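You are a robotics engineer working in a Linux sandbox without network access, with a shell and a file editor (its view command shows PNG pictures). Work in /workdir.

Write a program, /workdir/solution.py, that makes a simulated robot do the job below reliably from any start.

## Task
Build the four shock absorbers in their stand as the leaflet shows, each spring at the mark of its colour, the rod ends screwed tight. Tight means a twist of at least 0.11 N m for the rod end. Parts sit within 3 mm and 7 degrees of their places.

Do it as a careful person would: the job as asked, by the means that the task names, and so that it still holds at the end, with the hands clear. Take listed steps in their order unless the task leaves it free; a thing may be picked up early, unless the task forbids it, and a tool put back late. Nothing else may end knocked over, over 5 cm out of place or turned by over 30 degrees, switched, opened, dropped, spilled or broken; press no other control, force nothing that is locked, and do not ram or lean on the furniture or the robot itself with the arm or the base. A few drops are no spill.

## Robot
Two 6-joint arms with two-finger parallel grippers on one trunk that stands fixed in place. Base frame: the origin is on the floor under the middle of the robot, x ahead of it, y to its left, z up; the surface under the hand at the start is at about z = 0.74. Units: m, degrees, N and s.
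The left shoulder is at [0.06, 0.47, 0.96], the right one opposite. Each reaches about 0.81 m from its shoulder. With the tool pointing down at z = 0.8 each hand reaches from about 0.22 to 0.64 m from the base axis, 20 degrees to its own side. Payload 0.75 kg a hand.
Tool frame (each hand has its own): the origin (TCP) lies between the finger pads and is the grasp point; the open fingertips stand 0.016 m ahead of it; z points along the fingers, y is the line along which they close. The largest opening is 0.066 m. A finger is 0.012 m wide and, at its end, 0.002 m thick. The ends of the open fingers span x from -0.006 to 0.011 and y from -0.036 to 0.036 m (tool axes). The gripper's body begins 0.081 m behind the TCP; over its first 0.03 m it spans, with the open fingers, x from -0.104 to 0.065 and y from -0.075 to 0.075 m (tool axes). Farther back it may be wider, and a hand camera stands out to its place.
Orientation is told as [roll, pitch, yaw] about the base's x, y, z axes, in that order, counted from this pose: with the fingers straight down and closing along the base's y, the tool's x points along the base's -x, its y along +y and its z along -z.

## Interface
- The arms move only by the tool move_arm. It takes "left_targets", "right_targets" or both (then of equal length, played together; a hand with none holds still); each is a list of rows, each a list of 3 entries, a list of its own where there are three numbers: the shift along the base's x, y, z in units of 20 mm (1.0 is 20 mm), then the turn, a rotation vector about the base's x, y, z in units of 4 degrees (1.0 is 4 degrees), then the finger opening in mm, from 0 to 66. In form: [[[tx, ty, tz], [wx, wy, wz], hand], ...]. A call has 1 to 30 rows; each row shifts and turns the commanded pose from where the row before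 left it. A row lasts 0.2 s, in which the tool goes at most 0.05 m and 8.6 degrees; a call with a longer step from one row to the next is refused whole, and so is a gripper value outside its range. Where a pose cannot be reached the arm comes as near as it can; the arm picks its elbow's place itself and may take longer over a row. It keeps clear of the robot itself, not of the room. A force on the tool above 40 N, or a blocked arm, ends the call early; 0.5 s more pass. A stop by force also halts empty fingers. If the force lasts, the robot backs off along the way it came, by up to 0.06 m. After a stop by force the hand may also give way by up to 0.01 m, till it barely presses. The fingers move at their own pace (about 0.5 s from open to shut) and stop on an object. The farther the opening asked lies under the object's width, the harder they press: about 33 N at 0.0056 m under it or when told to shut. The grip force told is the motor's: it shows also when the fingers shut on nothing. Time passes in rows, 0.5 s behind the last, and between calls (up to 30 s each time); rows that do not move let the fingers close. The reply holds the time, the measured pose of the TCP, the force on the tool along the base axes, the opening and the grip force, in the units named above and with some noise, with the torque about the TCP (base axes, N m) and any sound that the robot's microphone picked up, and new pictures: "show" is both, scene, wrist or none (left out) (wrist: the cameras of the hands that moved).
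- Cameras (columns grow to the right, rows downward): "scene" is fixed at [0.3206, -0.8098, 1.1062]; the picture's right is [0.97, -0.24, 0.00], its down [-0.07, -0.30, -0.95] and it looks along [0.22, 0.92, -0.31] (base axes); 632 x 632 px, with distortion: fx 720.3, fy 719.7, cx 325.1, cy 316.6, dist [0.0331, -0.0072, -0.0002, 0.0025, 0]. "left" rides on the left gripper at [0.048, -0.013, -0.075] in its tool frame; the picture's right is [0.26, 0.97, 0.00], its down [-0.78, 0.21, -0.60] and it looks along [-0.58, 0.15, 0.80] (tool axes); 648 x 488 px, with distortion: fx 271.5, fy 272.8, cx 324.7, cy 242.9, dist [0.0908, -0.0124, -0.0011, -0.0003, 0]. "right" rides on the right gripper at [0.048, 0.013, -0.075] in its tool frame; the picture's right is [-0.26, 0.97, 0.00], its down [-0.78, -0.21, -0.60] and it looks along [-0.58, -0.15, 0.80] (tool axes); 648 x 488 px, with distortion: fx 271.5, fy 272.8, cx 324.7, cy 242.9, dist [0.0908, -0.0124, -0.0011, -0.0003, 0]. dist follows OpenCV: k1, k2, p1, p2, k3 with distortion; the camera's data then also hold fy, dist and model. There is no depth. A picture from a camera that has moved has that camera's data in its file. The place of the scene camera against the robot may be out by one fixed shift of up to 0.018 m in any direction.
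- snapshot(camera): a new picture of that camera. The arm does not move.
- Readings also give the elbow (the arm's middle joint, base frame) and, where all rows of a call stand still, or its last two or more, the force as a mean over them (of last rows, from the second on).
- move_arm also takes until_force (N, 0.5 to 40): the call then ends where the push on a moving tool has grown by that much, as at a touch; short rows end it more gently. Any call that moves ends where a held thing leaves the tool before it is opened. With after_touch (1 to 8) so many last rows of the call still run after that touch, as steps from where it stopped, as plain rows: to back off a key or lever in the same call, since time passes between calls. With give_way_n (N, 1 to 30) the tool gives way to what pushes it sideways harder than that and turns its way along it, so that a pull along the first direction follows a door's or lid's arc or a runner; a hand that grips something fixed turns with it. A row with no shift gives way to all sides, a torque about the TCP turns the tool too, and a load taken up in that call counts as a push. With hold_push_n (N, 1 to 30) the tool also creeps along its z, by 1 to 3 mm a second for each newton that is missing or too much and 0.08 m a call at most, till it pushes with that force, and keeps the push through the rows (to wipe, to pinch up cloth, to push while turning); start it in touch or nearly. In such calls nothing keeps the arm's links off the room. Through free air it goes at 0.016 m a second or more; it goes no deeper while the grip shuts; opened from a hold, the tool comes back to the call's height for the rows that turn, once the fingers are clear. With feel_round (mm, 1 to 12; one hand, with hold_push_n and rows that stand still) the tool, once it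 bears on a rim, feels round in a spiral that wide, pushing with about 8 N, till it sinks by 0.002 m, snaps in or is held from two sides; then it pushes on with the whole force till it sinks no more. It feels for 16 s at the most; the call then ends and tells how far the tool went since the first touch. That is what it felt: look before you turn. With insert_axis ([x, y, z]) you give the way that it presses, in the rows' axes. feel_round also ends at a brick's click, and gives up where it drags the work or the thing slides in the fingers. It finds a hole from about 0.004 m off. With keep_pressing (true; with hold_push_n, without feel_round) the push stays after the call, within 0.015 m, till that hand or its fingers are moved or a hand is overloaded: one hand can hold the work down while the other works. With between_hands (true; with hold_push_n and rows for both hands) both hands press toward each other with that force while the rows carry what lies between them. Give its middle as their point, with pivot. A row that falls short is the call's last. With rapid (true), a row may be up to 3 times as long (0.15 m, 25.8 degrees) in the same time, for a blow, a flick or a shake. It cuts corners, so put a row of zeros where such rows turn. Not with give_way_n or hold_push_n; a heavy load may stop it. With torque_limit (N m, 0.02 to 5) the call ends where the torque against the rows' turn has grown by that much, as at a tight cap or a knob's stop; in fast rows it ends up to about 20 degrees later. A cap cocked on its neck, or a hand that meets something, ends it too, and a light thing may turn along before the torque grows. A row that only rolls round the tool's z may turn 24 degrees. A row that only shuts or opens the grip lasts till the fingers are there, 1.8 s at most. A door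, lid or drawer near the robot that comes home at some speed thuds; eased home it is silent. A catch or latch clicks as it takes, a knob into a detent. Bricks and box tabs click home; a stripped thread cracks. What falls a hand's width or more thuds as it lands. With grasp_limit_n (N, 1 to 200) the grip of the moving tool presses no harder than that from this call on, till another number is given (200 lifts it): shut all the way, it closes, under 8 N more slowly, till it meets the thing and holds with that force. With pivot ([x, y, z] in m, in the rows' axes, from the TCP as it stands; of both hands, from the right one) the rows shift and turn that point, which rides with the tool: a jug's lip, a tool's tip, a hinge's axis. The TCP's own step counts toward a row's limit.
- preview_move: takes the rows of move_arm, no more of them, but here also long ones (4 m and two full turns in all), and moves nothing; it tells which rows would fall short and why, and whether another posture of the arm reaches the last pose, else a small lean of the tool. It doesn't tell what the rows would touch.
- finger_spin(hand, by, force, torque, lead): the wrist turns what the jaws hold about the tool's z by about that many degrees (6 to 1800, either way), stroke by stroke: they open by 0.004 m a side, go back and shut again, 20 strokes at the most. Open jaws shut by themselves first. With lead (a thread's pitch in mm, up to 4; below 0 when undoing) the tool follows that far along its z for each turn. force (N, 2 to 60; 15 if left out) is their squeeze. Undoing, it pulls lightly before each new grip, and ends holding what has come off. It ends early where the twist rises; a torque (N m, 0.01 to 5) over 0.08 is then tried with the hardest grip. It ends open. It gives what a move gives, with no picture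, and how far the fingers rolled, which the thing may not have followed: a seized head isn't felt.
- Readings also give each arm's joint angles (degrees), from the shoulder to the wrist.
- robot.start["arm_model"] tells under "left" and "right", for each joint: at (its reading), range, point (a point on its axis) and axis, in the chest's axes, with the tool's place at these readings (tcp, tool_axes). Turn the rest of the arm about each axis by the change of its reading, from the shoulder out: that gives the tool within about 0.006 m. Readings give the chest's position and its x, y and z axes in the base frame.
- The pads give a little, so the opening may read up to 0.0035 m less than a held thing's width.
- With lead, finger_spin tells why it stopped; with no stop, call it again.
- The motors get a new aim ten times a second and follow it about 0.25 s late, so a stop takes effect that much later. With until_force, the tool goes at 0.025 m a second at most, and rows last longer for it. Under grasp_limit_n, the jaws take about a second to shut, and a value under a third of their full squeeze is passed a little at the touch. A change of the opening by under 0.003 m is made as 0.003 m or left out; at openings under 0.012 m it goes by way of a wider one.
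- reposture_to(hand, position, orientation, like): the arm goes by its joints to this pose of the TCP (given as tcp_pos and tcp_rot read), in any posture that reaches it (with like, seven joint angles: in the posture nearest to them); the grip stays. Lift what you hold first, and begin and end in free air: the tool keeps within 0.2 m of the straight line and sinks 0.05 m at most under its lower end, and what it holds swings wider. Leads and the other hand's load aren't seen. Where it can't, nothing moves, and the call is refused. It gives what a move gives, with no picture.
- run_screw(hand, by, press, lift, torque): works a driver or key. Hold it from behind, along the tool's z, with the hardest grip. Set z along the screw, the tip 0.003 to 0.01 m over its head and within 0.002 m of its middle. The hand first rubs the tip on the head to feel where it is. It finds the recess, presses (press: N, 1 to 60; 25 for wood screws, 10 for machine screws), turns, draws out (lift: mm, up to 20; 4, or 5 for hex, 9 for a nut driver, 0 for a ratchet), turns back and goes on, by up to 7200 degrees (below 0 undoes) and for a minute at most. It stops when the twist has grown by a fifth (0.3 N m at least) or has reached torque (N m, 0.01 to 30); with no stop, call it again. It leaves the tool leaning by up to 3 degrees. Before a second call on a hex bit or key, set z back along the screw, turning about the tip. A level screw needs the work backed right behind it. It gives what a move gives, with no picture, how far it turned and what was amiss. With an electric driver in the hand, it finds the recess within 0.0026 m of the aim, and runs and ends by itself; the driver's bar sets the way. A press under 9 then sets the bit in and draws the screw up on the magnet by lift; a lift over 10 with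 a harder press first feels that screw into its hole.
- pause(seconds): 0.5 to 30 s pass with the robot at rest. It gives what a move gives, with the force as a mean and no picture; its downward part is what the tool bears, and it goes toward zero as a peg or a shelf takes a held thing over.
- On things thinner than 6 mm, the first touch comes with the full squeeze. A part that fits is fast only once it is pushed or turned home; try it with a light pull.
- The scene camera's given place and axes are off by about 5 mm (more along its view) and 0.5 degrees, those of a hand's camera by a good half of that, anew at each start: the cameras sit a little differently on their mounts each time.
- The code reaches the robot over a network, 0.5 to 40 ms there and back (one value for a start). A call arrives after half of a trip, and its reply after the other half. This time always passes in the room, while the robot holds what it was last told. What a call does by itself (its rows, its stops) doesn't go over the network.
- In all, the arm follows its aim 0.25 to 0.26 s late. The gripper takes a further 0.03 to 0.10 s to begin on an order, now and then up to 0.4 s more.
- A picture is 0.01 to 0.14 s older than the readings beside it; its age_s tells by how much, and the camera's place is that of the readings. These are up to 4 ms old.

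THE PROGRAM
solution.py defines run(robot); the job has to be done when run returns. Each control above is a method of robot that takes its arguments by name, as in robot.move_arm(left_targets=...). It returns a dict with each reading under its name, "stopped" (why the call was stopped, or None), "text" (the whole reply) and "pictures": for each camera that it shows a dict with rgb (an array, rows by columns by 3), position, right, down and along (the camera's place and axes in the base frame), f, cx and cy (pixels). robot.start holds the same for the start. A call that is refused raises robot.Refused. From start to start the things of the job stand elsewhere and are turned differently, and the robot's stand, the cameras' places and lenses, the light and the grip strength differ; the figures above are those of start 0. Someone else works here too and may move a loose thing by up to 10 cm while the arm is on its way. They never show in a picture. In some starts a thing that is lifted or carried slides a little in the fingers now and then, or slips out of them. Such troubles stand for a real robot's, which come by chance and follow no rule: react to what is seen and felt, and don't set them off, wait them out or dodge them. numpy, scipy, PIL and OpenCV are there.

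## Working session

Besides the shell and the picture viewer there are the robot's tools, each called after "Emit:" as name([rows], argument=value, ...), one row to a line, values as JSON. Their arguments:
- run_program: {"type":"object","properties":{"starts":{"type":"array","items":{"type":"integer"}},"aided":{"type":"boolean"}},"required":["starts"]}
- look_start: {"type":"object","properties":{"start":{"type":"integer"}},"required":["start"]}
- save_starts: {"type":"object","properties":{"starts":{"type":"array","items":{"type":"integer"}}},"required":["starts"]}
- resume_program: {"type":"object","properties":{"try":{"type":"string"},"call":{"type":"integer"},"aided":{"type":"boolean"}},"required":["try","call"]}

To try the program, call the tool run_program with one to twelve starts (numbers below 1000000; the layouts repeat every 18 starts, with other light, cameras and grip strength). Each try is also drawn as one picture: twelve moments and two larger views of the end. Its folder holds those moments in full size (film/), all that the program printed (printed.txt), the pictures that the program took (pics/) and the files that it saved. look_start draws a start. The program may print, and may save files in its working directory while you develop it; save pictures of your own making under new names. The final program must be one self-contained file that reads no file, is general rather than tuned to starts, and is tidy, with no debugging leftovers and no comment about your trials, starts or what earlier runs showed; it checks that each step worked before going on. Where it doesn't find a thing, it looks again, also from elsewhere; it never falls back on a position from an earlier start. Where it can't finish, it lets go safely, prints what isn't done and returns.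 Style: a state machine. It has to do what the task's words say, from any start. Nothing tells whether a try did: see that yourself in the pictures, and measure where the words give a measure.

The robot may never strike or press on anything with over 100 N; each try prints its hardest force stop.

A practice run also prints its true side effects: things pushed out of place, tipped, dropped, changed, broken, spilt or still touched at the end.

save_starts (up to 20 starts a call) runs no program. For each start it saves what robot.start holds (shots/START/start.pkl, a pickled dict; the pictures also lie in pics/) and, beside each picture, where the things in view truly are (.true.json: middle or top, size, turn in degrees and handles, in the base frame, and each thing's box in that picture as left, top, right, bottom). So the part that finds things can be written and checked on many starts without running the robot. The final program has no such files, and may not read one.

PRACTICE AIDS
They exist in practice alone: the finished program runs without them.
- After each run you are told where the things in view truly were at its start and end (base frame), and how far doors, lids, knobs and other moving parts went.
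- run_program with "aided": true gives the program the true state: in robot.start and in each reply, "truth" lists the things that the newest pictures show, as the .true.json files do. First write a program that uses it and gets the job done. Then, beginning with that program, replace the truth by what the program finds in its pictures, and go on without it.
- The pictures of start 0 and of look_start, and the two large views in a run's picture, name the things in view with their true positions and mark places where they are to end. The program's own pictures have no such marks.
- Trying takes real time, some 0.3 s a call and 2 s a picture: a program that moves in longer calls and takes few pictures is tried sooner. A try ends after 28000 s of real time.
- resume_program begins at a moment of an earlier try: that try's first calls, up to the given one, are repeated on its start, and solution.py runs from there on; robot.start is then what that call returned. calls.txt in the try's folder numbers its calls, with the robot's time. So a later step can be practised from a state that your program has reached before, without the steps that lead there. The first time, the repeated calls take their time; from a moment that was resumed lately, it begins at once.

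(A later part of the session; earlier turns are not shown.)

```bash
cd /workdir && cat src/45_shapes.py src/50_parts.py src/60_plan.py
```

```text
# ---------------------------------------------------------------- shapes of parts

EDGE_COLOURS = {"dark": LIGHTER, "blue": (0.8, 0, -0.5), "red": (-0.6, 1, 0), "yellow": (-0.35, -0.35, 1.1)}


def fill(canvas, corners, tone):
    cv2.fillConvexPoly(canvas, cv2.convexHull(np.int32(corners * 16)), tone, cv2.LINE_8, 4)


def circle_outline(radius, z, count, colour):
    points = ring_points(radius, z, count)
    radial = ring_points(1, 0, count)
    return Outline(points, np.cross(UP, radial), radial, colour)


class Round:
    """A round piece along the z axis of its own pose: painted or bare steel, bored, or with a brass ring."""

    def __init__(self, radius, low, high, pose=np.eye(4), bore=0.0, ring=0.0, painted=True, open_face=None):
        self.radius, self.ends, self.pose, self.bore, self.ring = radius, (low, high), pose, bore, ring
        self.painted, self.open_face, self.backward = painted, open_face, inverse(pose)
        self.middle = carry(pose, (0, 0, (low + high) / 2))
        self.rims = carry(pose, np.vstack([ring_points(r, z, 20) for r in (radius, bore or ring) for z in self.ends]))

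    def draw(self, canvas, cells, eye):
        rims = cells(self.rims).astype(np.float32).reshape(4, -1, 2)
        layer = np.zeros(canvas.shape, np.uint8)
        fill(layer, rims[:2].reshape(-1, 2), 1)
        if self.bore:
            area, hole = cv2.intersectConvexConvex(cv2.convexHull(rims[2]), cv2.convexHull(rims[3]))
            if area > 4:
                fill(layer, hole[:, 0] * 0.9 + hole[:, 0].mean(0) * 0.1, 0)
        canvas[layer > 0] = self.painted
        if self.ring:
            fill(canvas, rims[2 + int(carry(self.backward, eye)[2] > 0)], 0)

    def blocks(self, eye, points):
        """Which lines of sight meet the piece, before the points or behind them."""
        origin = carry(self.backward, eye)
        ways = carry(self.backward, points) - origin
        span = np.sort((np.array(self.ends)[:, None] - origin[2]) / (ways[:, 2] + 1e-9), 0)
        nearest = np.clip(-(ways[:, :2] @ origin[:2]) / (ways[:, :2] ** 2).sum(1), *span)
        radii = length(origin[:2] + np.vstack([span, nearest])[..., None] * ways[:, :2])
        return (radii[2] < self.radius) & (radii.max(0) >= self.bore)

    def edges(self, eye, colour):
        """Edges that may lie on the silhouette, and edges on the face that is toward the eye."""
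        eye = carry(self.backward, eye)
        colour = colour if self.painted else ANY
        count = int(self.radius * 4) + 8
        rims = [circle_outline(self.radius, z, count, colour) for z in self.ends]
        outer = rims + [circle_outline(self.bore, z, int(self.bore * 3) + 4, colour) for z in self.ends if self.bore > 3]
        if length(eye[:2]) > self.radius + 1:
            spread = np.degrees(np.arccos(self.radius / length(eye[:2])))
            for side in (-spread, spread):
                foot = carry(rz(side), unit(eye * [1, 1, 0])) * self.radius
                outer.append(Outline.line(foot + UP * self.ends[0], foot + UP * self.ends[1],
                                          int((self.ends[1] - self.ends[0]) / 1.6), unit(foot), colour))
        inner, near = [], int(eye[2] > np.mean(self.ends))
        if abs(unit(eye - UP * self.ends[near])[2]) > 0.3:
            if self.ring:
                inner.append(circle_outline(self.ring, self.ends[near], 16, (-1, -0.5, 0)))
            if self.open_face == near:
                crease = circle_outline(self.radius, self.ends[near], count, (0, 0, -1))
                inner += [crease[(unit(eye - crease.points) * crease.outward).sum(1) > 0.2],
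                          circle_outline(self.bore, self.ends[near], 16, (0, 0, 1))]
        return Outline.join(outer).at(self.pose), [outline.at(self.pose) for outline in inner]


class Body:
    """A shape made of round pieces."""
    faintest = 0.8

    def __init__(self, *pieces):
        self.pieces = pieces
        painted = np.vstack([piece.rims for piece in pieces if piece.painted])
        self.middle = (painted.min(0) + painted.max(0)) / 2
        self.reach = length(painted - self.middle).max()

    def draw(self, canvas, cells, eye):
        for piece in sorted(self.pieces, key=lambda piece: -length(piece.middle - eye)):
            piece.draw(canvas, cells, eye)

    @staticmethod
    def soften(image):
        return cv2.GaussianBlur(image, (0, 0), 0.8)

    def outline(self, eye, colour):
        outer, inner = zip(*(piece.edges(eye, colour) for piece in self.pieces))
        outer = Outline.join(outer)
        across = unit(np.cross(outer.along, outer.points - eye))
        free = [~np.any([piece.blocks(eye, outer.points + side * across) for piece in self.pieces], 0)
                for side in (0.15, -0.15)]
        outer.outward = across * np.where(free[0], 1, -1)[:, None]
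        return Outline.join([outer[free[0] != free[1]]] + sum(inner, []))


class Coil:
    """A helix whose end turns are wound close."""
    faintest = 0.4

    def __init__(self, radius, height, wire, turns, closed):
        angle = np.linspace(0, turns, 60 * turns + 1)
        z = wire / 2 + np.interp(angle, [0, closed, turns - closed, turns],
                                 [0, closed * wire, height - wire - closed * wire, height - wire])
        self.line = np.c_[radius * np.cos(2 * np.pi * angle), radius * np.sin(2 * np.pi * angle), z]
        self.wire, self.middle = wire, np.array([0, 0, height / 2])
        self.reach = length(self.line - self.middle).max()

    def draw(self, canvas, cells, eye):
        cv2.polylines(canvas, [np.int32(cells(self.line[::3]) * 16)], False, 1.0, 1, cv2.LINE_8, 4)

    @staticmethod
    def soften(image):
        return np.minimum(2.5 * cv2.GaussianBlur(image, (0, 0), 2.0), 1)

    def outline(self, eye, colour):
        """The edges of the wire that have no other turn right beside them."""
        points, along = self.line[::2], unit(np.gradient(self.line, axis=0))[::2]
        across = unit(np.cross(along, points - eye))
        both = Outline.join([Outline(points + side * across * self.wire / 2, along, side * across, colour)
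                             for side in (1, -1)])
        wire = self.line - eye
        ways = unit(both.points + 0.7 * both.outward - eye)
        return both[((wire ** 2).sum(1) - (ways @ wire.T) ** 2).min(1) > (self.wire / 2 + 0.45) ** 2]

# ---------------------------------------------------------------- the bench

BOARD_X, BOARD_Y = (-186.0, 140.0), (-300.0, 300.0)
TABLE_X, TABLE_Y, TABLE_TOP = (-230.0, 230.0), (-600.0, 600.0), -9.0
PEGS = [(65.6, -135.0 - 48 * i) for i in range(4)]
PINS = [(-94.4, -135.0 - 48 * i) for i in range(4)]
RACK_X, RACK_Y, RACK_HEIGHT = (-21.0, 7.5), [135.0 + 48 * i for i in range(4)], 17.0
RACK = box((RACK_X[0] - 3, RACK_X[1] + 3), (RACK_Y[0] - 17, RACK_Y[-1] + 17), (0, 10))
LEAFLET = Solid([(x, y, z) for x, z in ((186, TABLE_TOP), (400, TABLE_TOP), (290, 280)) for y in (-225, 225)])
TOY = box((160, 400), (255, 480), (TABLE_TOP, 120))


def ground_at(points, margin=0.0):
    """Height of the board or the table under the points."""
    x, y = points[..., 0], points[..., 1]
    on_board = (x > BOARD_X[0] - margin) & (x < BOARD_X[1] + margin) & (abs(y) < BOARD_Y[1] + margin)
    return np.where(on_board, 0.0, TABLE_TOP)


def ball_chain(start, end, radius):
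    """A rod as a row of balls (x, y, z, radius), which is how obstacles are kept."""
    count = int(length(np.subtract(end, start)) / max(radius, 4)) + 2
    return np.c_[np.linspace(start, end, count), np.full(count, radius)]


def upright_chain(low, high, radius):
    return ball_chain((0, 0, low), (0, 0, high), radius)


def balls_at(pose, balls):
    return np.c_[carry(pose, balls[:, :3]), balls[:, 3]]


FIXED_BALLS = np.vstack(
    [ball_chain((x, -90, 12), (x, 90, 12), 9.5) for x in (-9, 9)]
    + [ball_chain((x, -98, 1), (x, 98, 1), 7.5) for x in (-35, 35)]
    + [[(x, y, 5.5, 9)] for x, y in PEGS] + [[(x, y, 3, 2)] for x, y in PINS]
    + [ball_chain((x, RACK_Y[0] - 13, 3), (x, RACK_Y[-1] + 13, 3), 5) for x in RACK_X]
    + [[(x, y + side, 12, 2.5)] for x in RACK_X for y in RACK_Y for side in (-11, 11)])


# ---------------------------------------------------------------- kinds of parts

PAD = np.array([(-0.7, 0, FINGER_TIP), (9.5, 0, FINGER_TIP), (15.4, 0, -15), (-11.8, 0, -15)])
TIP_ROOM = 1.0
LEANS = np.array([-54, -47, -40, -33, -26, -18, -10, 0, 10, 18, 26, 33, 40, 47, 54])


def pads_around(tilt, camera_above, dip):
    """Pose of a tilted tool whose pads are centred on the origin and reach that far below it."""
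    turned = hanging(0, tilt, 180 * camera_above)
    corners = carry(turned, PAD)
    sides = np.roll(corners, 1, 0) - corners
    level = corners[:, 2].min() + dip
    share = (level - corners[:, 2]) / (sides[:, 2] + 1e-9)
    crossings = (corners[:, 0] + share * sides[:, 0])[(share >= 0) & (share <= 1)]
    return shift(-crossings.mean(), 0, -level) @ turned


class Rest:
    """A way in which a part lies on a flat top; the headings are those that look different.

    The part is taken at the contact height of its axis, which is lift above the top, with pads that
    reach dip below that and may be banked about the axis. A part that looks alike from all sides may be
    taken from any of them.
    """

    def __init__(self, tilt, lift, contact, dip, headings=(0,), roll=0, banks=(0,)):
        self.lift, self.contact, self.dip, self.headings = lift, contact, dip, headings
        self.standing, self.round = tilt % 180 == 0, len(headings) == 1
        self.pose = shift(0, 0, lift) @ ry(tilt) @ rz(roll) @ shift(0, 0, -contact)
        leans = LEANS[LEANS >= 0] if self.round else LEANS
        self.pads = np.array([rx(bank) @ pads_around(lean, above, dip)
                              for bank in banks for lean in leans for above in (0, 1)])
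        self.holds = inverse(self.pose) @ raised(self.pads, lift)


class Kind:
    """A kind of part. Its frame has the origin under its foot and z up, as it stands in the finished job.

    Heights in the stand: seat is where the foot ends, entry where it first meets something narrow.
    """

    def __init__(self, name, paints, shape, height, width, seat, entry, squeeze, balls, rests, reversible=False):
        self.name, self.paints, self.shape, self.height, self.width = name, paints, shape, height, width
        self.seat, self.entry, self.squeeze = seat, entry, squeeze
        self.balls, self.rests, self.reversible = balls, rests, reversible


def eye_at(height):
    return Round(6, -3.5, 3.5, shift(0, 0, height) @ ry(90), ring=3.5)


DAMPER = Kind(
    "damper", ("blue",),
    Body(eye_at(6), Round(4.5, 9, 12.5), Round(12, 12.5, 22.5), Round(8.65, 22.5, 58, painted=False),
         Round(6.2, 58, 62, painted=False), Round(1.8, 62, 105, painted=False)),
    height=105, width=17.3, seat=9.5, entry=21.0, squeeze=25,
    balls=np.vstack([[(0, 0, 6, 6)], np.c_[ring_points(7, 17.5, 8), np.full(8, 5.6)],
                     upright_chain(27, 54, 9), upright_chain(63, 103, 2)]),
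    rests=[Rest(94.8, 10.3, 43, 6, range(0, 360, 15), banks=(0, 8, -8, 16, -16))])
COLLAR = Kind(
    "collar", ("dark",), Body(Round(12, 0, 9, bore=9.5)),
    height=9, width=24.0, seat=32.0, entry=70.0, squeeze=14, balls=np.c_[ring_points(8, 4.5, 8), np.full(8, 5.0)],
    rests=[Rest(0, 5, 5, 4.0), Rest(90, 12, 4.5, 4, range(0, 180, 15))], reversible=True)
SPRING = Kind(
    "spring", ("red", "yellow"), Coil(10.35, 58, 1.3, 10, 0.93),
    height=58, width=23.0, seat=41.0, entry=70.0, squeeze=12, balls=upright_chain(9, 49, 12.5),
    rests=[Rest(0, 47, 47, 7), Rest(90, 11.5, 42, 6, range(0, 180, 12))], reversible=True)
CUP = Kind(
    "cup", ("blue",), Body(Round(9, 0, 7, bore=2.25, open_face=0), Round(12, 7, 14, bore=2.25, open_face=1)),
    height=14, width=24.0, seat=93.0, entry=115.0, squeeze=16, balls=np.c_[ring_points(6, 8, 8), np.full(8, 6.6)],
    rests=[Rest(0, 10.5, 10.5, 5.5), Rest(62, 12.2, 10.5, 4.5, range(0, 360, 20)), Rest(180, 4.5, 9.5, 3.6)])
ROD_END = Kind(
    "rod end", ("dark",), Body(Round(5, 0, 12.5), eye_at(18)),
    height=24, width=12.0, seat=111.5, entry=115.0, squeeze=20, balls=upright_chain(4, 18, 6),
    rests=[Rest(0, 18, 18, 8, range(0, 180, 30)), Rest(97, 5.5, 7.5, 4.4, range(0, 360, 15)),
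           Rest(86.8, 5.4, 7.5, 4.4, range(0, 360, 15), roll=90)])
KINDS = (DAMPER, COLLAR, SPRING, CUP, ROD_END)
SHOCK_TOP = DAMPER.seat + DAMPER.height


def paint_for(kind, slot):
    return kind.paints[0 if slot > 0 else -1]


class Part:
    """A part and its pose; rest tells how it lies on the bench, and is None in the hand or the stand."""

    def __init__(self, kind, paint, pose, rest=None):
        self.kind, self.paint, self.pose, self.rest = kind, paint, pose, rest
        self.sureness = 1.0

    def at(self, pose):
        return Part(self.kind, self.paint, pose, self.rest)

    @property
    def middle(self):
        return carry(self.pose, self.kind.shape.middle)

    @property
    def tilt(self):
        return angle_between(self.pose[:3, 2], UP)

    @property
    def racked(self):
        """Whether this is a damper in the rack, which holds it level and square with its eye flat."""
        body = carry(self.pose, 45 * UP) * [1, 1, 0]
        return self.kind is DAMPER and RACK.distance(body) < 1 and self.pose[0, 2] > 0.98

    @property
    def balls(self):
        return balls_at(self.pose, self.kind.balls)

    @property
    def solid(self):
        return drum(self.kind.width / 2, 0, self.kind.height, 8).at(self.pose)

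    @property
    def sides(self):
        """The part, and the same part seen end for end where either end may become its foot."""
        either = self.kind.reversible and not self.rest.standing
        return [self] + [self.at(self.pose @ shift(0, 0, self.kind.height) @ rx(180))] * either

    def grasps(self, turns):
        """Tool poses, by turn and lean, that take the resting part with the pads upright and off the ground."""
        rest = self.rest
        contact = carry(self.pose, UP * rest.contact)
        ground = ground_at(contact + ring_points(self.kind.width / 2, 0, 8)).max()
        contact[2] = max(contact[2], ground + rest.dip + TIP_ROOM)
        along = (self.pose @ inverse(rest.pose))[:2, 0] if rest.standing else self.pose[:2, 2]
        return (shift(*contact) @ rz(yaw_of(along) + (turns if rest.round else turns[:1])))[:, None] @ rest.pads


# ---------------------------------------------------------------- planning

PARKED = np.array([-10.0, 0, 95, 0, 80, 0])
BODY_MARGIN = 5.0
AMPLE = 20.0
OVER_PARTS = 72.0
TURNS = np.arange(0, 360, 7.5)
NO_BALLS = np.zeros((0, 4))


def clearance(tools, opening, balls, load=NO_BALLS, tip_allowance=0.0):
    """Room to spare for the hand, and for balls that ride with it, at each of the tool poses."""
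    shape = tools.shape[:-2]
    tools = tools.reshape(-1, 4, 4)
    bodies = [(solid, 0.0) for solid in finger_solids(opening)] + [(solid, BODY_MARGIN) for solid in HAND_BODY]
    room = np.full(len(tools), AMPLE)
    backward = inverse(tools)
    for solid, margin in bodies:
        corners = carry(tools, solid.corners)
        above = corners[..., 2] - ground_at(corners, 3)
        above = np.where((solid.corners[:, 2] > 0) & (above > 0), above + tip_allowance, above)
        before = np.minimum(LEAFLET.distance(corners), TOY.distance(corners))
        room = np.minimum(room, np.minimum(above, before).min(-1) - margin)
        low, high = corners.min(1) - AMPLE - margin, corners.max(1) + AMPLE + margin
        which, ball = np.nonzero((balls[:, 2] + balls[:, 3] > low[:, 2:]) & (room > 0)[:, None])
        near = np.maximum(low[which] - balls[ball, :3], balls[ball, :3] - high[which]).max(1) < balls[ball, 3]
        which, ball = which[near], ball[near]
        local = carry(backward[which], balls[ball, None, :3])[:, 0]
        np.minimum.at(room, which, solid.distance(local) - balls[ball, 3] - margin)
    for point, radius in zip(load[:, :3], load[:, 3]):
        places = carry(tools, point[None])
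        room = np.minimum.reduce([room, (length(places - balls[:, :3]) - balls[:, 3]).min(1) - radius,
                                  (places[..., 2] - ground_at(places))[:, 0] - radius])
    return room.reshape(shape)


def joint_comfort(joints):
    """Zero for a posture well inside the arm's range, rising toward its ends, infinite outside."""
    inside = np.minimum(joints - JOINT_LOW, JOINT_HIGH - joints)
    cost = (np.clip(1 - inside / [20, 8, 22, 20, 12, 15], 0, 1) ** 2 * [1, 2, 4, 1, 3, 1]).sum(-1)
    return np.where((inside > [0, 0.5, 3, 3, 2, 3]).all(-1), cost, np.inf)


def rate_poses(arm, tools, rises, opening, balls):
    """Cost of tool poses that are approached from straight above; infinite where that can't be done."""
    stack = np.array([raised(tools, rise) for rise in rises])
    joints = arm.model.joints(stack)
    cost = joint_comfort(joints).max(0)
    cost[(abs(np.diff(joints, axis=0)) > 45).any((0, -1)) | (tools[..., 2, 2] > -0.15)] = np.inf
    room = np.full(cost.shape, AMPLE)
    for poses, postures in zip(stack, joints):
        usable = np.isfinite(cost) & (room > 0.5)
        room[usable] = np.minimum.reduce([room[usable], clearance(poses[usable], opening, balls, tip_allowance=AMPLE),
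                                          arm.trunk_room(postures[usable]) + 2])
    return cost + np.where(room > 0.5, 6 * np.exp(-np.maximum(room, 0) / 4), np.inf)


def climb(arm, joints, balls, load):
    """Joint path straight up from a posture, till the hand and its load would pass over the parts round about."""
    tool = arm.model.tool(joints)
    lowest = balls_at(tool, np.vstack([load, [(4, 0, FINGER_TIP, 5)]])) @ [0, 0, 1, -1]
    near = length(balls[:, :2] - carry(tool, PAD_POINT)[:2]) < 30
    level = (balls[near] @ [0, 0, 1, 1] + 5).max(initial=OVER_PARTS)
    path = arm.model.joints(np.array([raised(tool, rise) for rise in np.arange(0, max(level - lowest.min(), 1), 4)]))
    fine = arm.can_reach(path) & (abs(np.diff(path, axis=0, prepend=path[:1])).max(1) < 15)
    return np.vstack([joints, path[1:][np.logical_and.accumulate(fine[1:])]])


def route(arm, start, goal, balls, load):
    """Joint path between postures, arched high enough to pass over everything; None if there is none."""
    time = np.linspace(0, 1, 49)[:, None]
    arch = np.sin(np.pi / 2 * np.clip(np.minimum(time, 1 - time) / 0.35, 0, 1))
    best = (-np.inf, None)
    for lift, fold in ((0, 0), (4, 0), (9, 0), (15, 0), (14, 14), (23, 0), (25, 20), (34, 0), (40, 25)):
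        share = time ** 2 * (3 - 2 * time) if lift else time
        path = start + share * (goal - start) + arch * [0, -lift, fold, 0, 0, 0]
        room = np.minimum(clearance(arm.model.tool(path), max(arm.opening, arm.asked), balls, load), arm.trunk_room(path) + 12)
        ramps = [min(end, 10) - 1.5 + np.cumsum(np.r_[0, length(np.diff(links(arm.sign, way)[3][:, :3, 3], axis=0))]) / 6
                 for end, way in ((room[0], path), (room[-1], path[::-1]))]
        spare = (room - np.minimum(np.minimum(ramps[0], ramps[1][::-1]), 16)).min()
        if spare >= 0:
            return path
        if room.min() > 0 and spare > best[0]:
            best = (spare, path)
    return best[1]


CELLS = box_corners(np.arange(-220, 181, 20), np.arange(-590, 591, 20), [5])
CELLS = CELLS[np.all([solid.distance(CELLS) > 8 for solid in (STAND_PLATE, TOY, LEAFLET)], 0)]


def overlooks(arm, scenery):
    """Postures with the camera above the bench, the camera's place in each, and how well it sees each cell."""
    eyes = box_corners(np.arange(-170, 111, 70), arm.sign * np.arange(75, -500, -60), [245])
    turned = np.concatenate([hanging(arm.sign * heading, tilt, np.arange(-90, 91, 45))
                             for heading, tilt in ((40, 0), (40, 18), (0, 22), (80, 22), (40, 36))])
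    tools = np.tile(turned, (len(eyes), 1, 1, 1))
    tools[..., :3, 3] = eyes[:, None] - turned[:, :3, :3] @ arm.mount[:3, 3]
    joints = arm.model.joints(tools)
    which, turn = np.nonzero(joint_comfort(joints) < 1)
    ticks = np.linspace(-1.2, 1.2, 97)
    ways = box_corners(ticks, ticks, [1])
    free = (abs(ways[:, :2]) < [1.02, 0.78]).all(1)
    for solid in finger_solids(WIDEST):
        free &= ~solid.hides(arm.mount[:3, 3], carry(arm.mount, 300 * ways), 5)
    local = carry(inverse(tools[which, turn] @ arm.mount), CELLS)
    index = np.clip((local[..., :2] / np.maximum(local[..., 2:], 1) + 1.2) * 40 + 0.5, 0, 96).astype(int)
    quality = np.array([np.clip((58 - angle_between(eye - CELLS, UP)) / 16, 0, 1)
                        * ~np.any([solid.hides(eye, CELLS, 5) for solid in scenery], 0) for eye in eyes])
    return joints[which, turn], eyes[which], quality[which] * free.reshape(97, 97)[index[..., 0], index[..., 1]]


def row_view(arm):
    """The posture in which the camera sees the whole row of shock absorbers between the open fingers."""
    tool = hanging(arm.sign * 30, 2)
    tool[:3, 3] = (-178, -arm.sign * 80, 215) - tool[:3, :3] @ arm.mount[:3, 3]
    return arm.model.joints(tool)


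def plan_views(arms, wanted, least, balls, scenery, used):
    """Arms and postures that see the cells as often as wanted, and how often they do.

    A view has to add least cells; used holds the camera's places so far, which are not taken twice.
    """
    options = [overlooks(arm, scenery) for arm in arms]
    owners = [arm for arm, option in zip(arms, options) for _ in option[0]]
    postures, eyes, quality = (np.concatenate(column) for column in zip(*options))
    usable = np.array([tuple(eye) not in used for eye in eyes])
    chosen, seen = [], np.zeros(len(CELLS))
    while True:
        gain = np.minimum(quality, np.maximum(wanted - seen, 0)).sum(1) * usable
        best = np.argmax(gain * (1 - abs(postures[:, 5]) / 900))
        if gain[best] < least:
            break
        arm, usable[best] = owners[best], False
        if min(clearance(arm.model.tool(postures[best]), WIDEST, balls), arm.trunk_room(postures[best]) + 8) > 15:
            chosen.append(best)
            seen += quality[best]
            usable &= (eyes != eyes[best]).any(1)
            used.add(tuple(eyes[best]))
    views = []
    for arm in sorted(arms, key=lambda arm: -abs(arm.joints - PARKED).max()):
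        own, last = [index for index in chosen if owners[index] is arm], arm.joints
        while own:
            nearest = min(own, key=lambda index: abs(postures[index] - last).max())
            own.remove(nearest)
            last = postures[nearest]
            views.append((arm, last))
    return views, seen
```

```bash
cd /workdir && cat src/65_moves.py src/70_sight.py
```

```text
# ---------------------------------------------------------------- moves of parts

HOVER = 35.0
ENTRY_ROOM = 9.0
PICK_RISES = (0, 15, HOVER)
PICK_GAPS = ((16.0, 0.0), (8.0, 2.5))
RELEASE_GAP = 9.0
REGRASP = 4.0
SPOTS = box_corners(np.arange(-160, 121, 10), np.arange(-270, 271, 10), [0])
BETWEEN_ARMS = (-90, 0, 0)
OUT_OF_THE_WAY = ((-70, 230, 0), (-30, -210, 0))


def free_spots(balls, near, count):
    """Places on the board, well apart and near a point, with room to set a part down."""
    spots = SPOTS[length(SPOTS - near) < 125]
    room = (length(spots[:, None, :2] - balls[:, :2]) - balls[:, 3]).min(1)
    chosen = []
    for index in np.argsort(0.15 * length(spots - near) - np.minimum(room, 55)):
        if room[index] > 26 and all(length(spots[index] - spot) > 45 for spot in chosen):
            chosen.append(spots[index])
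    return chosen[:count]


def poor_sight(arm, tools, kind):
    """Cost of the camera's line of sight: a damper is best measured from the side, the others from above."""
    sight = carry(tools, [PAD_POINT]) - carry(tools, [arm.mount[:3, 3]])
    slope = angle_between(sight[..., 0, :], -UP)
    return np.maximum(75 - slope, 0) / 5 if kind is DAMPER else np.minimum(slope / 45, 1.5) ** 2


class Stop:
    """Poses in which a part may be left, and what it costs to go on from each; rest is None in the stand."""

    def __init__(self, poses, rises, rest=None, onward=0.0):
        self.poses, self.rises, self.rest, self.onward = poses, rises, rest, np.full(len(poses), onward)

    def rate(self, arm, kind, holds, balls):
        """Cost of reaching each pose with each hold."""
        tools = self.poses[:, None] @ holds
        cost = rate_poses(arm, tools, self.rises, kind.width + RELEASE_GAP, balls)
        return cost if self.rest else cost + poor_sight(arm, tools, kind)


def slot_stop(kind, slot):
    turns = np.array([0.0, 180]) if kind is DAMPER else TURNS
    top = BLOCK_TOP if kind is DAMPER else SHOCK_TOP
    return Stop(shift(0, slot, kind.seat) @ rz(turns), np.linspace(0, top + ENTRY_ROOM - kind.seat, 4))


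def bench_stops(rests, spots, onward):
    return [Stop(shift(*spot) @ rz(TURNS[::2]) @ rest.pose, PICK_RISES, rest, onward) for rest in rests for spot in spots]


def with_regrasps(arms, kind, last, rests, balls, penalty):
    """The stop in the stand, and stops on the board valued by the best way on from them."""
    stops = bench_stops(rests, free_spots(balls, BETWEEN_ARMS, 4), np.inf)
    holds = np.concatenate([rest.holds for rest in rests])
    owners = [rest for rest in rests for _ in rest.holds]
    tables = [[stop.rate(arm, kind, holds, balls) for stop in [last] + stops] for arm in arms]
    for _ in rests:
        onwards = [np.min([(cost + stop.onward[:, None]).min(0) for cost, stop in zip(table, [last] + stops)], 0)
                   for table in tables]
        for index, stop in enumerate(stops, 1):
            own = [owner is stop.rest for owner in owners]
            best = np.min([(table[index] + onward)[:, own].min(1) for table, onward in zip(tables, onwards)], 0)
            best = np.full(len(best), best.min()) if stop.rest.round else np.maximum.reduce(
                [best, np.minimum(np.roll(best, 1), best + 2), np.minimum(np.roll(best, -1), best + 2)])
            stop.onward = best + penalty + (0 if stop.rest.standing else 2)
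    return [last] + [stop for stop in stops if np.isfinite(stop.onward).any()]


class Move:
    """An arm takes a part by a grasp and leaves it in a goal pose at one of the stops.

    The hold is the tool's pose in the part's frame.
    """

    def __init__(self, cost, arm=None, part=None, stops=(), grasp=None, hold=None, opening=None, stop=None, goal=None):
        self.cost, self.arm, self.part, self.stops = cost, arm, part, stops
        self.grasp, self.hold, self.opening, self.stop, self.goal = grasp, hold, opening, stop, goal
        self.mishaps = 0


def departure(keep, tools):
    """Cost of giving up a planned tool pose for these."""
    return 0 if keep is None else np.minimum(length(gap(keep, tools)[..., 3:]) / 5, 3)


def best_stops(arm, kind, holds, stops, balls, keep=None):
    """For each hold the least cost of leaving the part somewhere, with the stop and the pose."""
    costs = np.concatenate([stop.rate(arm, kind, holds, balls) + stop.onward[:, None]
                            + departure(keep, stop.poses[:, None] @ holds) for stop in stops])
    choices = [(stop, pose) for stop in stops for pose in stop.poses]
    return costs.min(0), [choices[index] for index in costs.argmin(0)]


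def pick_costs(arm, part, grasps, balls):
    return np.array([rate_poses(arm, grasps, PICK_RISES, part.kind.width + room, balls) + extra
                     for room, extra in PICK_GAPS]) + 8 * abs(grasps[..., 2, 1])


def best_move(arms, part, stops, balls, keep=None):
    """The cheapest move of a resting part to one of the stops; a grasp like the one to keep is favoured."""
    best = Move(np.inf)
    for arm, side in itertools.product(arms, part.sides):
        grasps = side.grasps(TURNS)
        costs = pick_costs(arm, part, grasps, balls) + departure(keep, grasps)
        usable = np.nonzero(np.isfinite(costs).any((0, 1)))[0]
        if not len(usable) or not stops:
            continue
        holds = inverse(side.pose) @ grasps[0, usable]
        onward, choices = best_stops(arm, part.kind, holds, stops, balls)
        costs = costs[..., usable] + onward
        room, turn, lean = np.unravel_index(np.argmin(costs), costs.shape)
        if costs.min() < best.cost:
            best = Move(costs.min(), arm, part, stops, grasps[turn, usable[lean]], holds[lean],
                        part.kind.width + PICK_GAPS[room][0], *choices[lean])
    return best


def ease_of_taking(arms, part, balls):
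    return min(pick_costs(arm, part, side.grasps(TURNS[::2]), balls).min() for arm in arms for side in part.sides)


def next_move(arms, parts, slot, obstacles, penalty):
    """The best move that brings one of the parts into the slot, or on its way there."""
    kind = parts[0].kind
    last = slot_stop(kind, slot)
    penalty += 20 * (kind is DAMPER)
    for rests in ([], kind.rests[:1], kind.rests)[:len(kind.rests) + 1]:
        stops = with_regrasps(arms, kind, last, rests, obstacles(), penalty) if rests else [last]
        move = min((best_move(arms, part, stops, obstacles(part)) for part in parts), key=lambda move: move.cost)
        if move.cost < penalty + (14 if rests else 2):
            break
    return move


def move_aside(arms, part, obstacles, keep_free=NO_BALLS):
    """The best move that leaves a part out of the way and within easy reach, upright if it can be."""
    balls = np.vstack([obstacles(part), keep_free])
    spots = [spot for near in OUT_OF_THE_WAY for spot in free_spots(balls, near, 3)]
    stops = bench_stops(part.kind.rests[:1], spots, 0.0) + bench_stops([part.rest], spots, REGRASP)
    return best_move(arms, part, stops, obstacles(part))

# ---------------------------------------------------------------- finding parts

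BOARD_GRID = box_corners(np.arange(-170, 131, 15), np.arange(-285, 286, 15), [0])
TABLE_GRID = np.stack(np.meshgrid(np.arange(*TABLE_X, 2.0), np.arange(*TABLE_Y, 2.0), [5.0]), -1)[:, :, 0]
SCENERY = [STAND_PLATE, STAND_BLOCK, TOY, LEAFLET]
HALO = 4
SURE = 0.8


def ramp(values, low, high):
    return np.clip((values - low) / (high - low), 0, 1)


def standing_out(layer, size):
    """By how much the patches narrower than so many pixels exceed their surroundings."""
    return np.minimum(cv2.morphologyEx(layer, cv2.MORPH_TOPHAT, np.ones((int(size) | 1,) * 2, np.uint8)), layer + 0.13)


def board_colours(view):
    return sample(view.rgb, view.project(BOARD_GRID[view.shows(BOARD_GRID, SCENERY)]))


def log_levels(colours, wood):
    return np.log(colours / np.float32(wood) + np.float32([0.1, 0.12, 0.18]))


class Painting:
    """How strongly each pixel of a view shows each paint, and which pixels look at the open bench."""

    def __init__(self, view, wood, scenery):
        self.view = view
        height, width = view.rgb.shape[:2]
        pixels = np.stack(np.meshgrid(np.arange(1.5, width, 4), np.arange(1.5, height, 4)), -1)
        ground = view.on_level(pixels, TABLE_TOP)
        clear = (ground[:, 0] > TABLE_X[0]) & (ground[:, 0] < TABLE_X[1] + 40) & (abs(ground[:, 1]) < TABLE_Y[1])
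        for solid in view.screens + list(scenery):
            clear[clear] = ~solid.hides(view.eye, ground[clear], 1.5)
        self.clear = np.float32(cv2.resize(np.float32(clear.reshape(pixels.shape[:2])), (width, height)) > 0.8)
        red, green, blue = np.moveaxis(log_levels(cv2.GaussianBlur(view.rgb, (0, 0), 0.7), wood), -1, 0) * self.clear
        scale = view.focal[0] / max(view.eye[2], 70)
        self.paints = {"blue": ramp(blue - red, 0.6, 0.95),
                       "red": ramp(standing_out(red - green, 40 * scale), 0.25, 0.65),
                       "yellow": ramp(standing_out(green - blue, 40 * scale), 0.2, 0.55),
                       "dark": ramp(standing_out(-red, 22 * scale), 0.4, 0.95) * ramp(blue - red, -0.15, 0.1)}
        self.paints["dark"] *= 1 - cv2.dilate(ramp(blue - red, 0.8, 1.1), np.ones((3, 3), np.uint8))

    def seeds(self):
        """Places on the bench where a paint gathers, with a rank that favours near and upright sight."""
        near = length(TABLE_GRID[:, 0, 1:2] - self.view.eye[1]) < 330
        grid = TABLE_GRID[near]
        pixels = self.view.project(grid)
        inside = np.float32(((pixels > 0) & (pixels < self.clear.shape[::-1])).all(-1))
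        for paint, layer in self.paints.items():
            blur = 5 if paint in SPRING.paints else 3
            flat = cv2.GaussianBlur(sample(layer, pixels) * inside, (0, 0), blur)
            for place in grid[(flat == cv2.dilate(flat, np.ones((4 * blur + 1,) * 2))) & (flat > 0.5 / blur)]:
                slope = angle_between(self.view.eye - place, UP)
                if slope < 60:
                    yield length(self.view.eye - place) * (1 + slope / 60), paint, place

    def match(self, part, poses, slide):
        """Slide a part's silhouettes over the picture; gives each one's likeness, share in sight and middle."""
        shape, eye = part.kind.shape, self.view.eye
        middle = carry(poses[0], shape.middle)
        distance, ahead = length(middle - eye), unit(middle - eye)
        right = unit(np.cross(ahead, self.view.pose[:3, 1]))
        axes = np.array([right, np.cross(ahead, right), ahead])
        half = int(shape.reach * 1.1) + HALO + 2
        ticks = np.arange(-half - slide, half + slide + 1.0)
        pixels = self.view.project(middle + axes[0] * ticks[:, None] + axes[1] * ticks[:, None, None])
        clear, paint = (cv2.remap(layer, np.float32(pixels), None, cv2.INTER_LINEAR)
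                        for layer in (self.clear, self.paints[part.paint]))
        paint = shape.soften(paint)
        brush = cv2.getStructuringElement(cv2.MORPH_ELLIPSE, (2 * HALO + 1,) * 2)
        results = []
        for pose in poses:
            turn, origin = axes @ pose[:3, :3], axes @ (pose[:3, 3] - eye)

            def cells(points):
                local = points @ turn.T + origin
                return local[:, :2] / local[:, 2:] * distance + half

            drawn = np.zeros((2 * half + 1,) * 2, np.float32)
            shape.draw(drawn, cells, -origin @ turn)
            drawn = shape.soften(drawn)
            common, own, other = (cv2.matchTemplate(image, pattern, cv2.TM_CCORR) for image, pattern in (
                (paint * clear, drawn), (clear, drawn ** 2), (paint ** 2 * clear, cv2.dilate(np.float32(drawn > 0.2), brush))))
            whole = (drawn ** 2).sum() + 1e-3
            gain = np.clip(common / (own + 1e-3), shape.faintest, 1)
            likeness = 2 * gain * common / (gain ** 2 * (own + 0.15 * (whole - own)) + other)
            row, column = np.unravel_index(np.argmax(likeness), likeness.shape)
            results.append((likeness[row, column], own[row, column] / whole,
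                            middle + axes[0] * (column - slide) + axes[1] * (row - slide)))
        return [np.array(column) for column in zip(*results)]

    def guess(self, part, headings, place, slide):
        """The heading and the pose at which a resting part fits best near a line of sight, and its likeness."""
        likeness, share, middles = self.match(part, [resting_pose(part, heading, self.view.eye, place)
                                                     for heading in headings], slide)
        best = np.argmax(likeness * (share > 0.5))
        return likeness[best] * (share[best] > 0.5), part.at(resting_pose(part, headings[best], self.view.eye, middles[best]))


def resting_pose(part, heading, eye, through):
    """Pose of a part at rest whose middle lies on the line of sight through a point."""
    def placed(pose):
        middle = carry(pose, part.kind.shape.middle)
        place = eye + (through - eye) * (middle[2] - eye[2]) / min(through[2] - eye[2], -1)
        return shift(*(place - middle)) @ pose, place

    pose, place = placed(rz(heading) @ part.rest.pose)
    if ground_at(place) < 0:
        return placed(raised(pose, TABLE_TOP))[0]
    return placed(raised(ry(90), RACK_HEIGHT))[0] if part.at(pose).racked else pose


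def agreement(part, paintings):
    """The heading that the nearest views agree on, its likeness there, and those views, the clearest first."""
    middle, headings = part.middle, part.rest.headings
    around = middle + ring_points(0.5 * part.kind.shape.reach, 0, 8)
    ranks = [length(middle - other.view.eye) / (other.view.shows(around).mean() + 1e-6) ** 2 for other in paintings]
    nearest = [paintings[index] for index in np.argsort(ranks)[:3] if ranks[index] < 600]
    if not nearest:
        return 0.0, 0, []
    poses = [resting_pose(part, heading, middle + 100 * UP, middle) for heading in headings]
    likeness, share, _ = (np.array(column) for column in zip(*(other.match(part, poses, 5) for other in nearest)))
    weight = share ** 3 * likeness ** 2 + 1e-6
    mean = (weight * likeness).sum(0) / (weight.sum(0) + 0.02)
    best = np.argmax(mean)
    return mean[best], headings[best], [nearest[index] for index in np.argsort(-weight[:, best]) if share[index, best] > 0.6]


def fit_part(view, part, doubt, roll, starts, radii, others=()):
    """The best of the edge fits that begin at the given changes of a part's pose.

    The doubt is that of a nudge; roll is the doubt about the part's own axis.
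    """
    centre, colour = shift(*part.kind.shape.middle), EDGE_COLOURS[part.paint]
    along = np.outer(part.pose[:3, 2], part.pose[:3, 2])
    spread = np.diag(np.square(doubt, dtype=float))
    roll = 0.02 if part.kind in (COLLAR, CUP) else roll
    spread[3:, 3:] = (np.eye(3) - along) @ spread[3:, 3:] @ (np.eye(3) - along) + along * roll ** 2

    def visible(pose):
        pose = pose @ inverse(centre)
        outline = part.kind.shape.outline(carry(inverse(pose), view.eye), colour).at(pose)
        behind = view.eye + (outline.points - view.eye) * 1.6
        return outline[view.shows(behind) & view.shows(outline.points, others)]

    fits = [fit_outline(view, visible, Fit(part.pose @ centre @ start, spread), radii, swell=0.5) for start in starts]
    fit = max(fits, key=Fit.merit)
    fit.pose = fit.pose @ inverse(centre)
    return fit


def fit_resting(view, part):
    """Sharpen the pose of a part that lies on the bench."""
    kind = part.kind
    radii = np.maximum(np.array([3, 2, 1.5, 1, 0.8]) * 270 / length(part.middle - view.eye), 2)
    if part.racked:
        square = part.at(ry(90))
        square = square.at(shift(*(part.middle - square.middle)) @ square.pose)
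        return fit_part(view, square, [3, 3, 0.7, 0.2, 0.2, 0.3], 0.2, [np.eye(4)], radii)
    near_edge = ground_at(part.middle, 16) != ground_at(part.middle, -5)
    lean = 10 if near_edge else 1.0 if part.rest.standing else 2
    roll = 30 if kind in (SPRING, DAMPER) else 12 if part.rest.standing else lean
    starts = [np.eye(4)]
    if kind is SPRING:
        starts = rz(np.arange(0, 360, 60))
    elif kind is DAMPER:
        upright = inverse(part.pose)[:3, 2]
        starts = [twist(np.r_[0, 0, 0, turn * upright]) @ rz(spun) for turn in (0, -6, 6) for spun in range(0, 180, 45)]
    return fit_part(view, part, [4, 4, 3 if near_edge else 0.5, lean, lean, 10], roll, starts, radii)


def track(painting, part):
    """Look for a resting part where it was last seen; None if it is not there."""
    view, middle = painting.view, part.middle
    likeness, share, middles = painting.match(part, [part.pose], 8)
    way = middles[0] - view.eye
    step = view.eye + way * (middle[2] - view.eye[2]) / min(way[2], -1) - middle
    fit = max((fit_resting(view, part.at(shift(*move) @ part.pose)) for move in (step, np.zeros(3))), key=Fit.merit)
    by_paint = likeness[0] > 0.7 and share[0] > 0.3 and fit.share > 0.42
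    by_edges = fit.share > 0.75 and fit.found > 30
    found = part.at(fit.pose) if by_paint or by_edges else None
    if fit.share < 0.62 and part.kind is not DAMPER:
        sureness, other = identify(painting, part.paint, middle, [painting], [part.kind])
        if sureness > SURE and (found is None or fit_resting(view, other).merit() > 1.5 * fit.merit()):
            return other
    return found


FIRM_DOUBT, SLID_DOUBT = (1.2, 0.25, 1.2, 0.7, 1.2, 0.7), (2.5, 0.3, 2.5, 1, 8, 1)
SLIPS = [twist((x, 0, z, 0, turn, 0)) for turn in (0, 15, -15, 32, -32)
         for x, z in ((0, 0), (5, 0), (-5, 0), (0, 6), (0, -6))]


def clamped(pose, contact):
    """A part's pose in the tool frame once the jaws have centred it and set its axis along their pads."""
    axis = pose[:3, 2]
    turn = np.degrees(np.cross(axis, unit(axis * [1, 0, 1])))
    held = nudged(pose @ shift(0, 0, contact), np.r_[0, 0, 0, turn])
    held[1, 3] = 0
    return held @ shift(0, 0, -contact)


def fit_held(view, mount, part):
    """Measure a part's pose in the tool frame, and whether it has slid or swung between the pads."""
    own = copy.copy(view)
    own.move_to(mount)
    starts = rz(np.arange(0, 360, 60)) if part.kind is SPRING else [np.eye(4)]

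    def attempt(pose, doubt, starts):
        roll = 30 if part.kind is SPRING else 0.5 if part.kind is DAMPER else 3
        return fit_part(own, part.at(pose), doubt, roll, starts, (9, 6, 4, 2.5, 2))

    firm, slid = (attempt(part.pose, doubt, starts) for doubt in (FIRM_DOUBT, SLID_DOUBT))
    if max(firm.share, slid.share) < 0.6:
        pivot = shift(*PAD_POINT)
        far = max((attempt(pivot @ slip @ inverse(pivot) @ part.pose, SLID_DOUBT, starts[::3]) for slip in SLIPS),
                  key=Fit.merit)
        if far.merit() > 1.3 * slid.merit():
            slid = attempt(far.pose, SLID_DOUBT, starts)
    return (slid, True) if slid.merit() > 1.25 * firm.merit() + 4 and slid.share > 0.5 else (firm, False)


STACK_BANDS = {DAMPER: (12, 9, 23, 30), COLLAR: (12, 5, 38, 41), SPRING: (11, 7, 44, 60), CUP: (12, 8, 101.5, 106),
               ROD_END: (5, 2.5, 114, 120)}
SPRING_HUES = {"red": ((1, -1, 0), 0.24), "yellow": ((0, 1, -1), 0.11)}


def parts_shown(view, slot):
    """How many parts, from the damper up, a view from the side shows in their seats; None if the slot is hidden.

    Each is told by a band (radius, half width, lower and upper edge) on its near side: dark, or in its paint.
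    """
    wood = np.median(board_colours(view), 0)
    facing = shift(0, slot, 0) @ rz(yaw_of(view.eye - (0, slot, 0)))
    for count, kind in enumerate(KINDS):
        radius, half, low, high = STACK_BANDS[kind]
        band = box_corners([0], np.linspace(-half, half, 9), np.arange(low, high, 0.5))
        band[:, 0] = np.sqrt(radius ** 2 - band[:, 1] ** 2)
        band = carry(facing, band)
        shown = view.shows(band)
        if shown.mean() < 0.6:
            return None
        levels = log_levels(sample(view.rgb, view.project(band[shown])), wood)
        hue, least = SPRING_HUES[paint_for(SPRING, slot)]
        if not (levels.mean(0) @ hue > least if kind is SPRING else np.median(levels[:, 0]) < -1.05):
            return count
    return len(KINDS)


def overlap(balls, others):
    """How deep two sets of balls reach into each other."""
    return (balls[:, None, 3] + others[:, 3] - length(balls[:, None, :3] - others[:, :3])).max(initial=-np.inf)


def covers(part, eye, place):
    way = unit(place - eye)
    return (length(np.cross(part.balls[:, :3] - eye, way)) < part.balls[:, 3] + 5).any()


def identify(painting, paint, place, paintings, kinds=KINDS):
    """The part that best explains a patch of paint in all the views, and how sure that is."""
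    guesses = [painting.guess(Part(kind, paint, None, rest), rest.headings, place, 22 if kind is SPRING else 12)
               for kind in kinds if paint in kind.paints for rest in kind.rests]
    least = max(0.6, max(likeness for likeness, _ in guesses) - 0.15)
    rated = [(*agreement(part, paintings), part) for likeness, part in guesses if likeness > least]
    least = max([0.7] + [entry[0] - 0.08 for entry in rated])
    best = (0.0, None)
    for likeness, heading, clearest, part in rated:
        if likeness < least or not clearest:
            continue
        parts = [other.guess(part, [heading], part.middle, 5)[1] for other in clearest[:2]]
        if part.kind is SPRING:
            sureness, part = likeness, parts[0]
        else:
            fits = [fit_resting(other.view, part) for other, part in zip(clearest, parts)]
            sureness = (likeness + min(sum(fit.found for fit in fits) / (0.85 * sum(fit.sought for fit in fits) + 5), 1.1)) / 2
            part = part.at(max(fits, key=Fit.merit).pose)
        sureness -= 0.02 * part.kind.rests.index(part.rest)
        if sureness > best[0]:
            best = (sureness, part)
            part.sureness = sureness
    return best


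def find_parts(paintings, known=()):
    """All parts beyond the known ones that the views show, the surest first."""
    found = []
    seeds = sorted(((*seed, painting) for painting in paintings for seed in painting.seeds()), key=lambda seed: seed[0])
    for _, paint, place, painting in seeds:
        parts = list(known) + [part for _, part in found]
        if any(covers(part, painting.view.eye, place) for part in parts
               if paint == part.paint or (paint == "dark" and part.kind in (DAMPER, CUP))):
            continue
        if paint == "dark" and RACK.hides(painting.view.eye, place[None], 4)[0]:
            continue
        sureness, part = identify(painting, paint, place, paintings)
        if sureness > SURE - 0.1:
            rivals = [entry for entry in found if overlap(part.balls, entry[1].balls) > 7]
            if all(sureness > entry[0] for entry in rivals) and all(overlap(part.balls, other.balls) < 7 for other in known):
                found = [entry for entry in found if entry not in rivals] + [(sureness, part)]
    return [part for _, part in sorted(found, key=lambda entry: -entry[0])]
```

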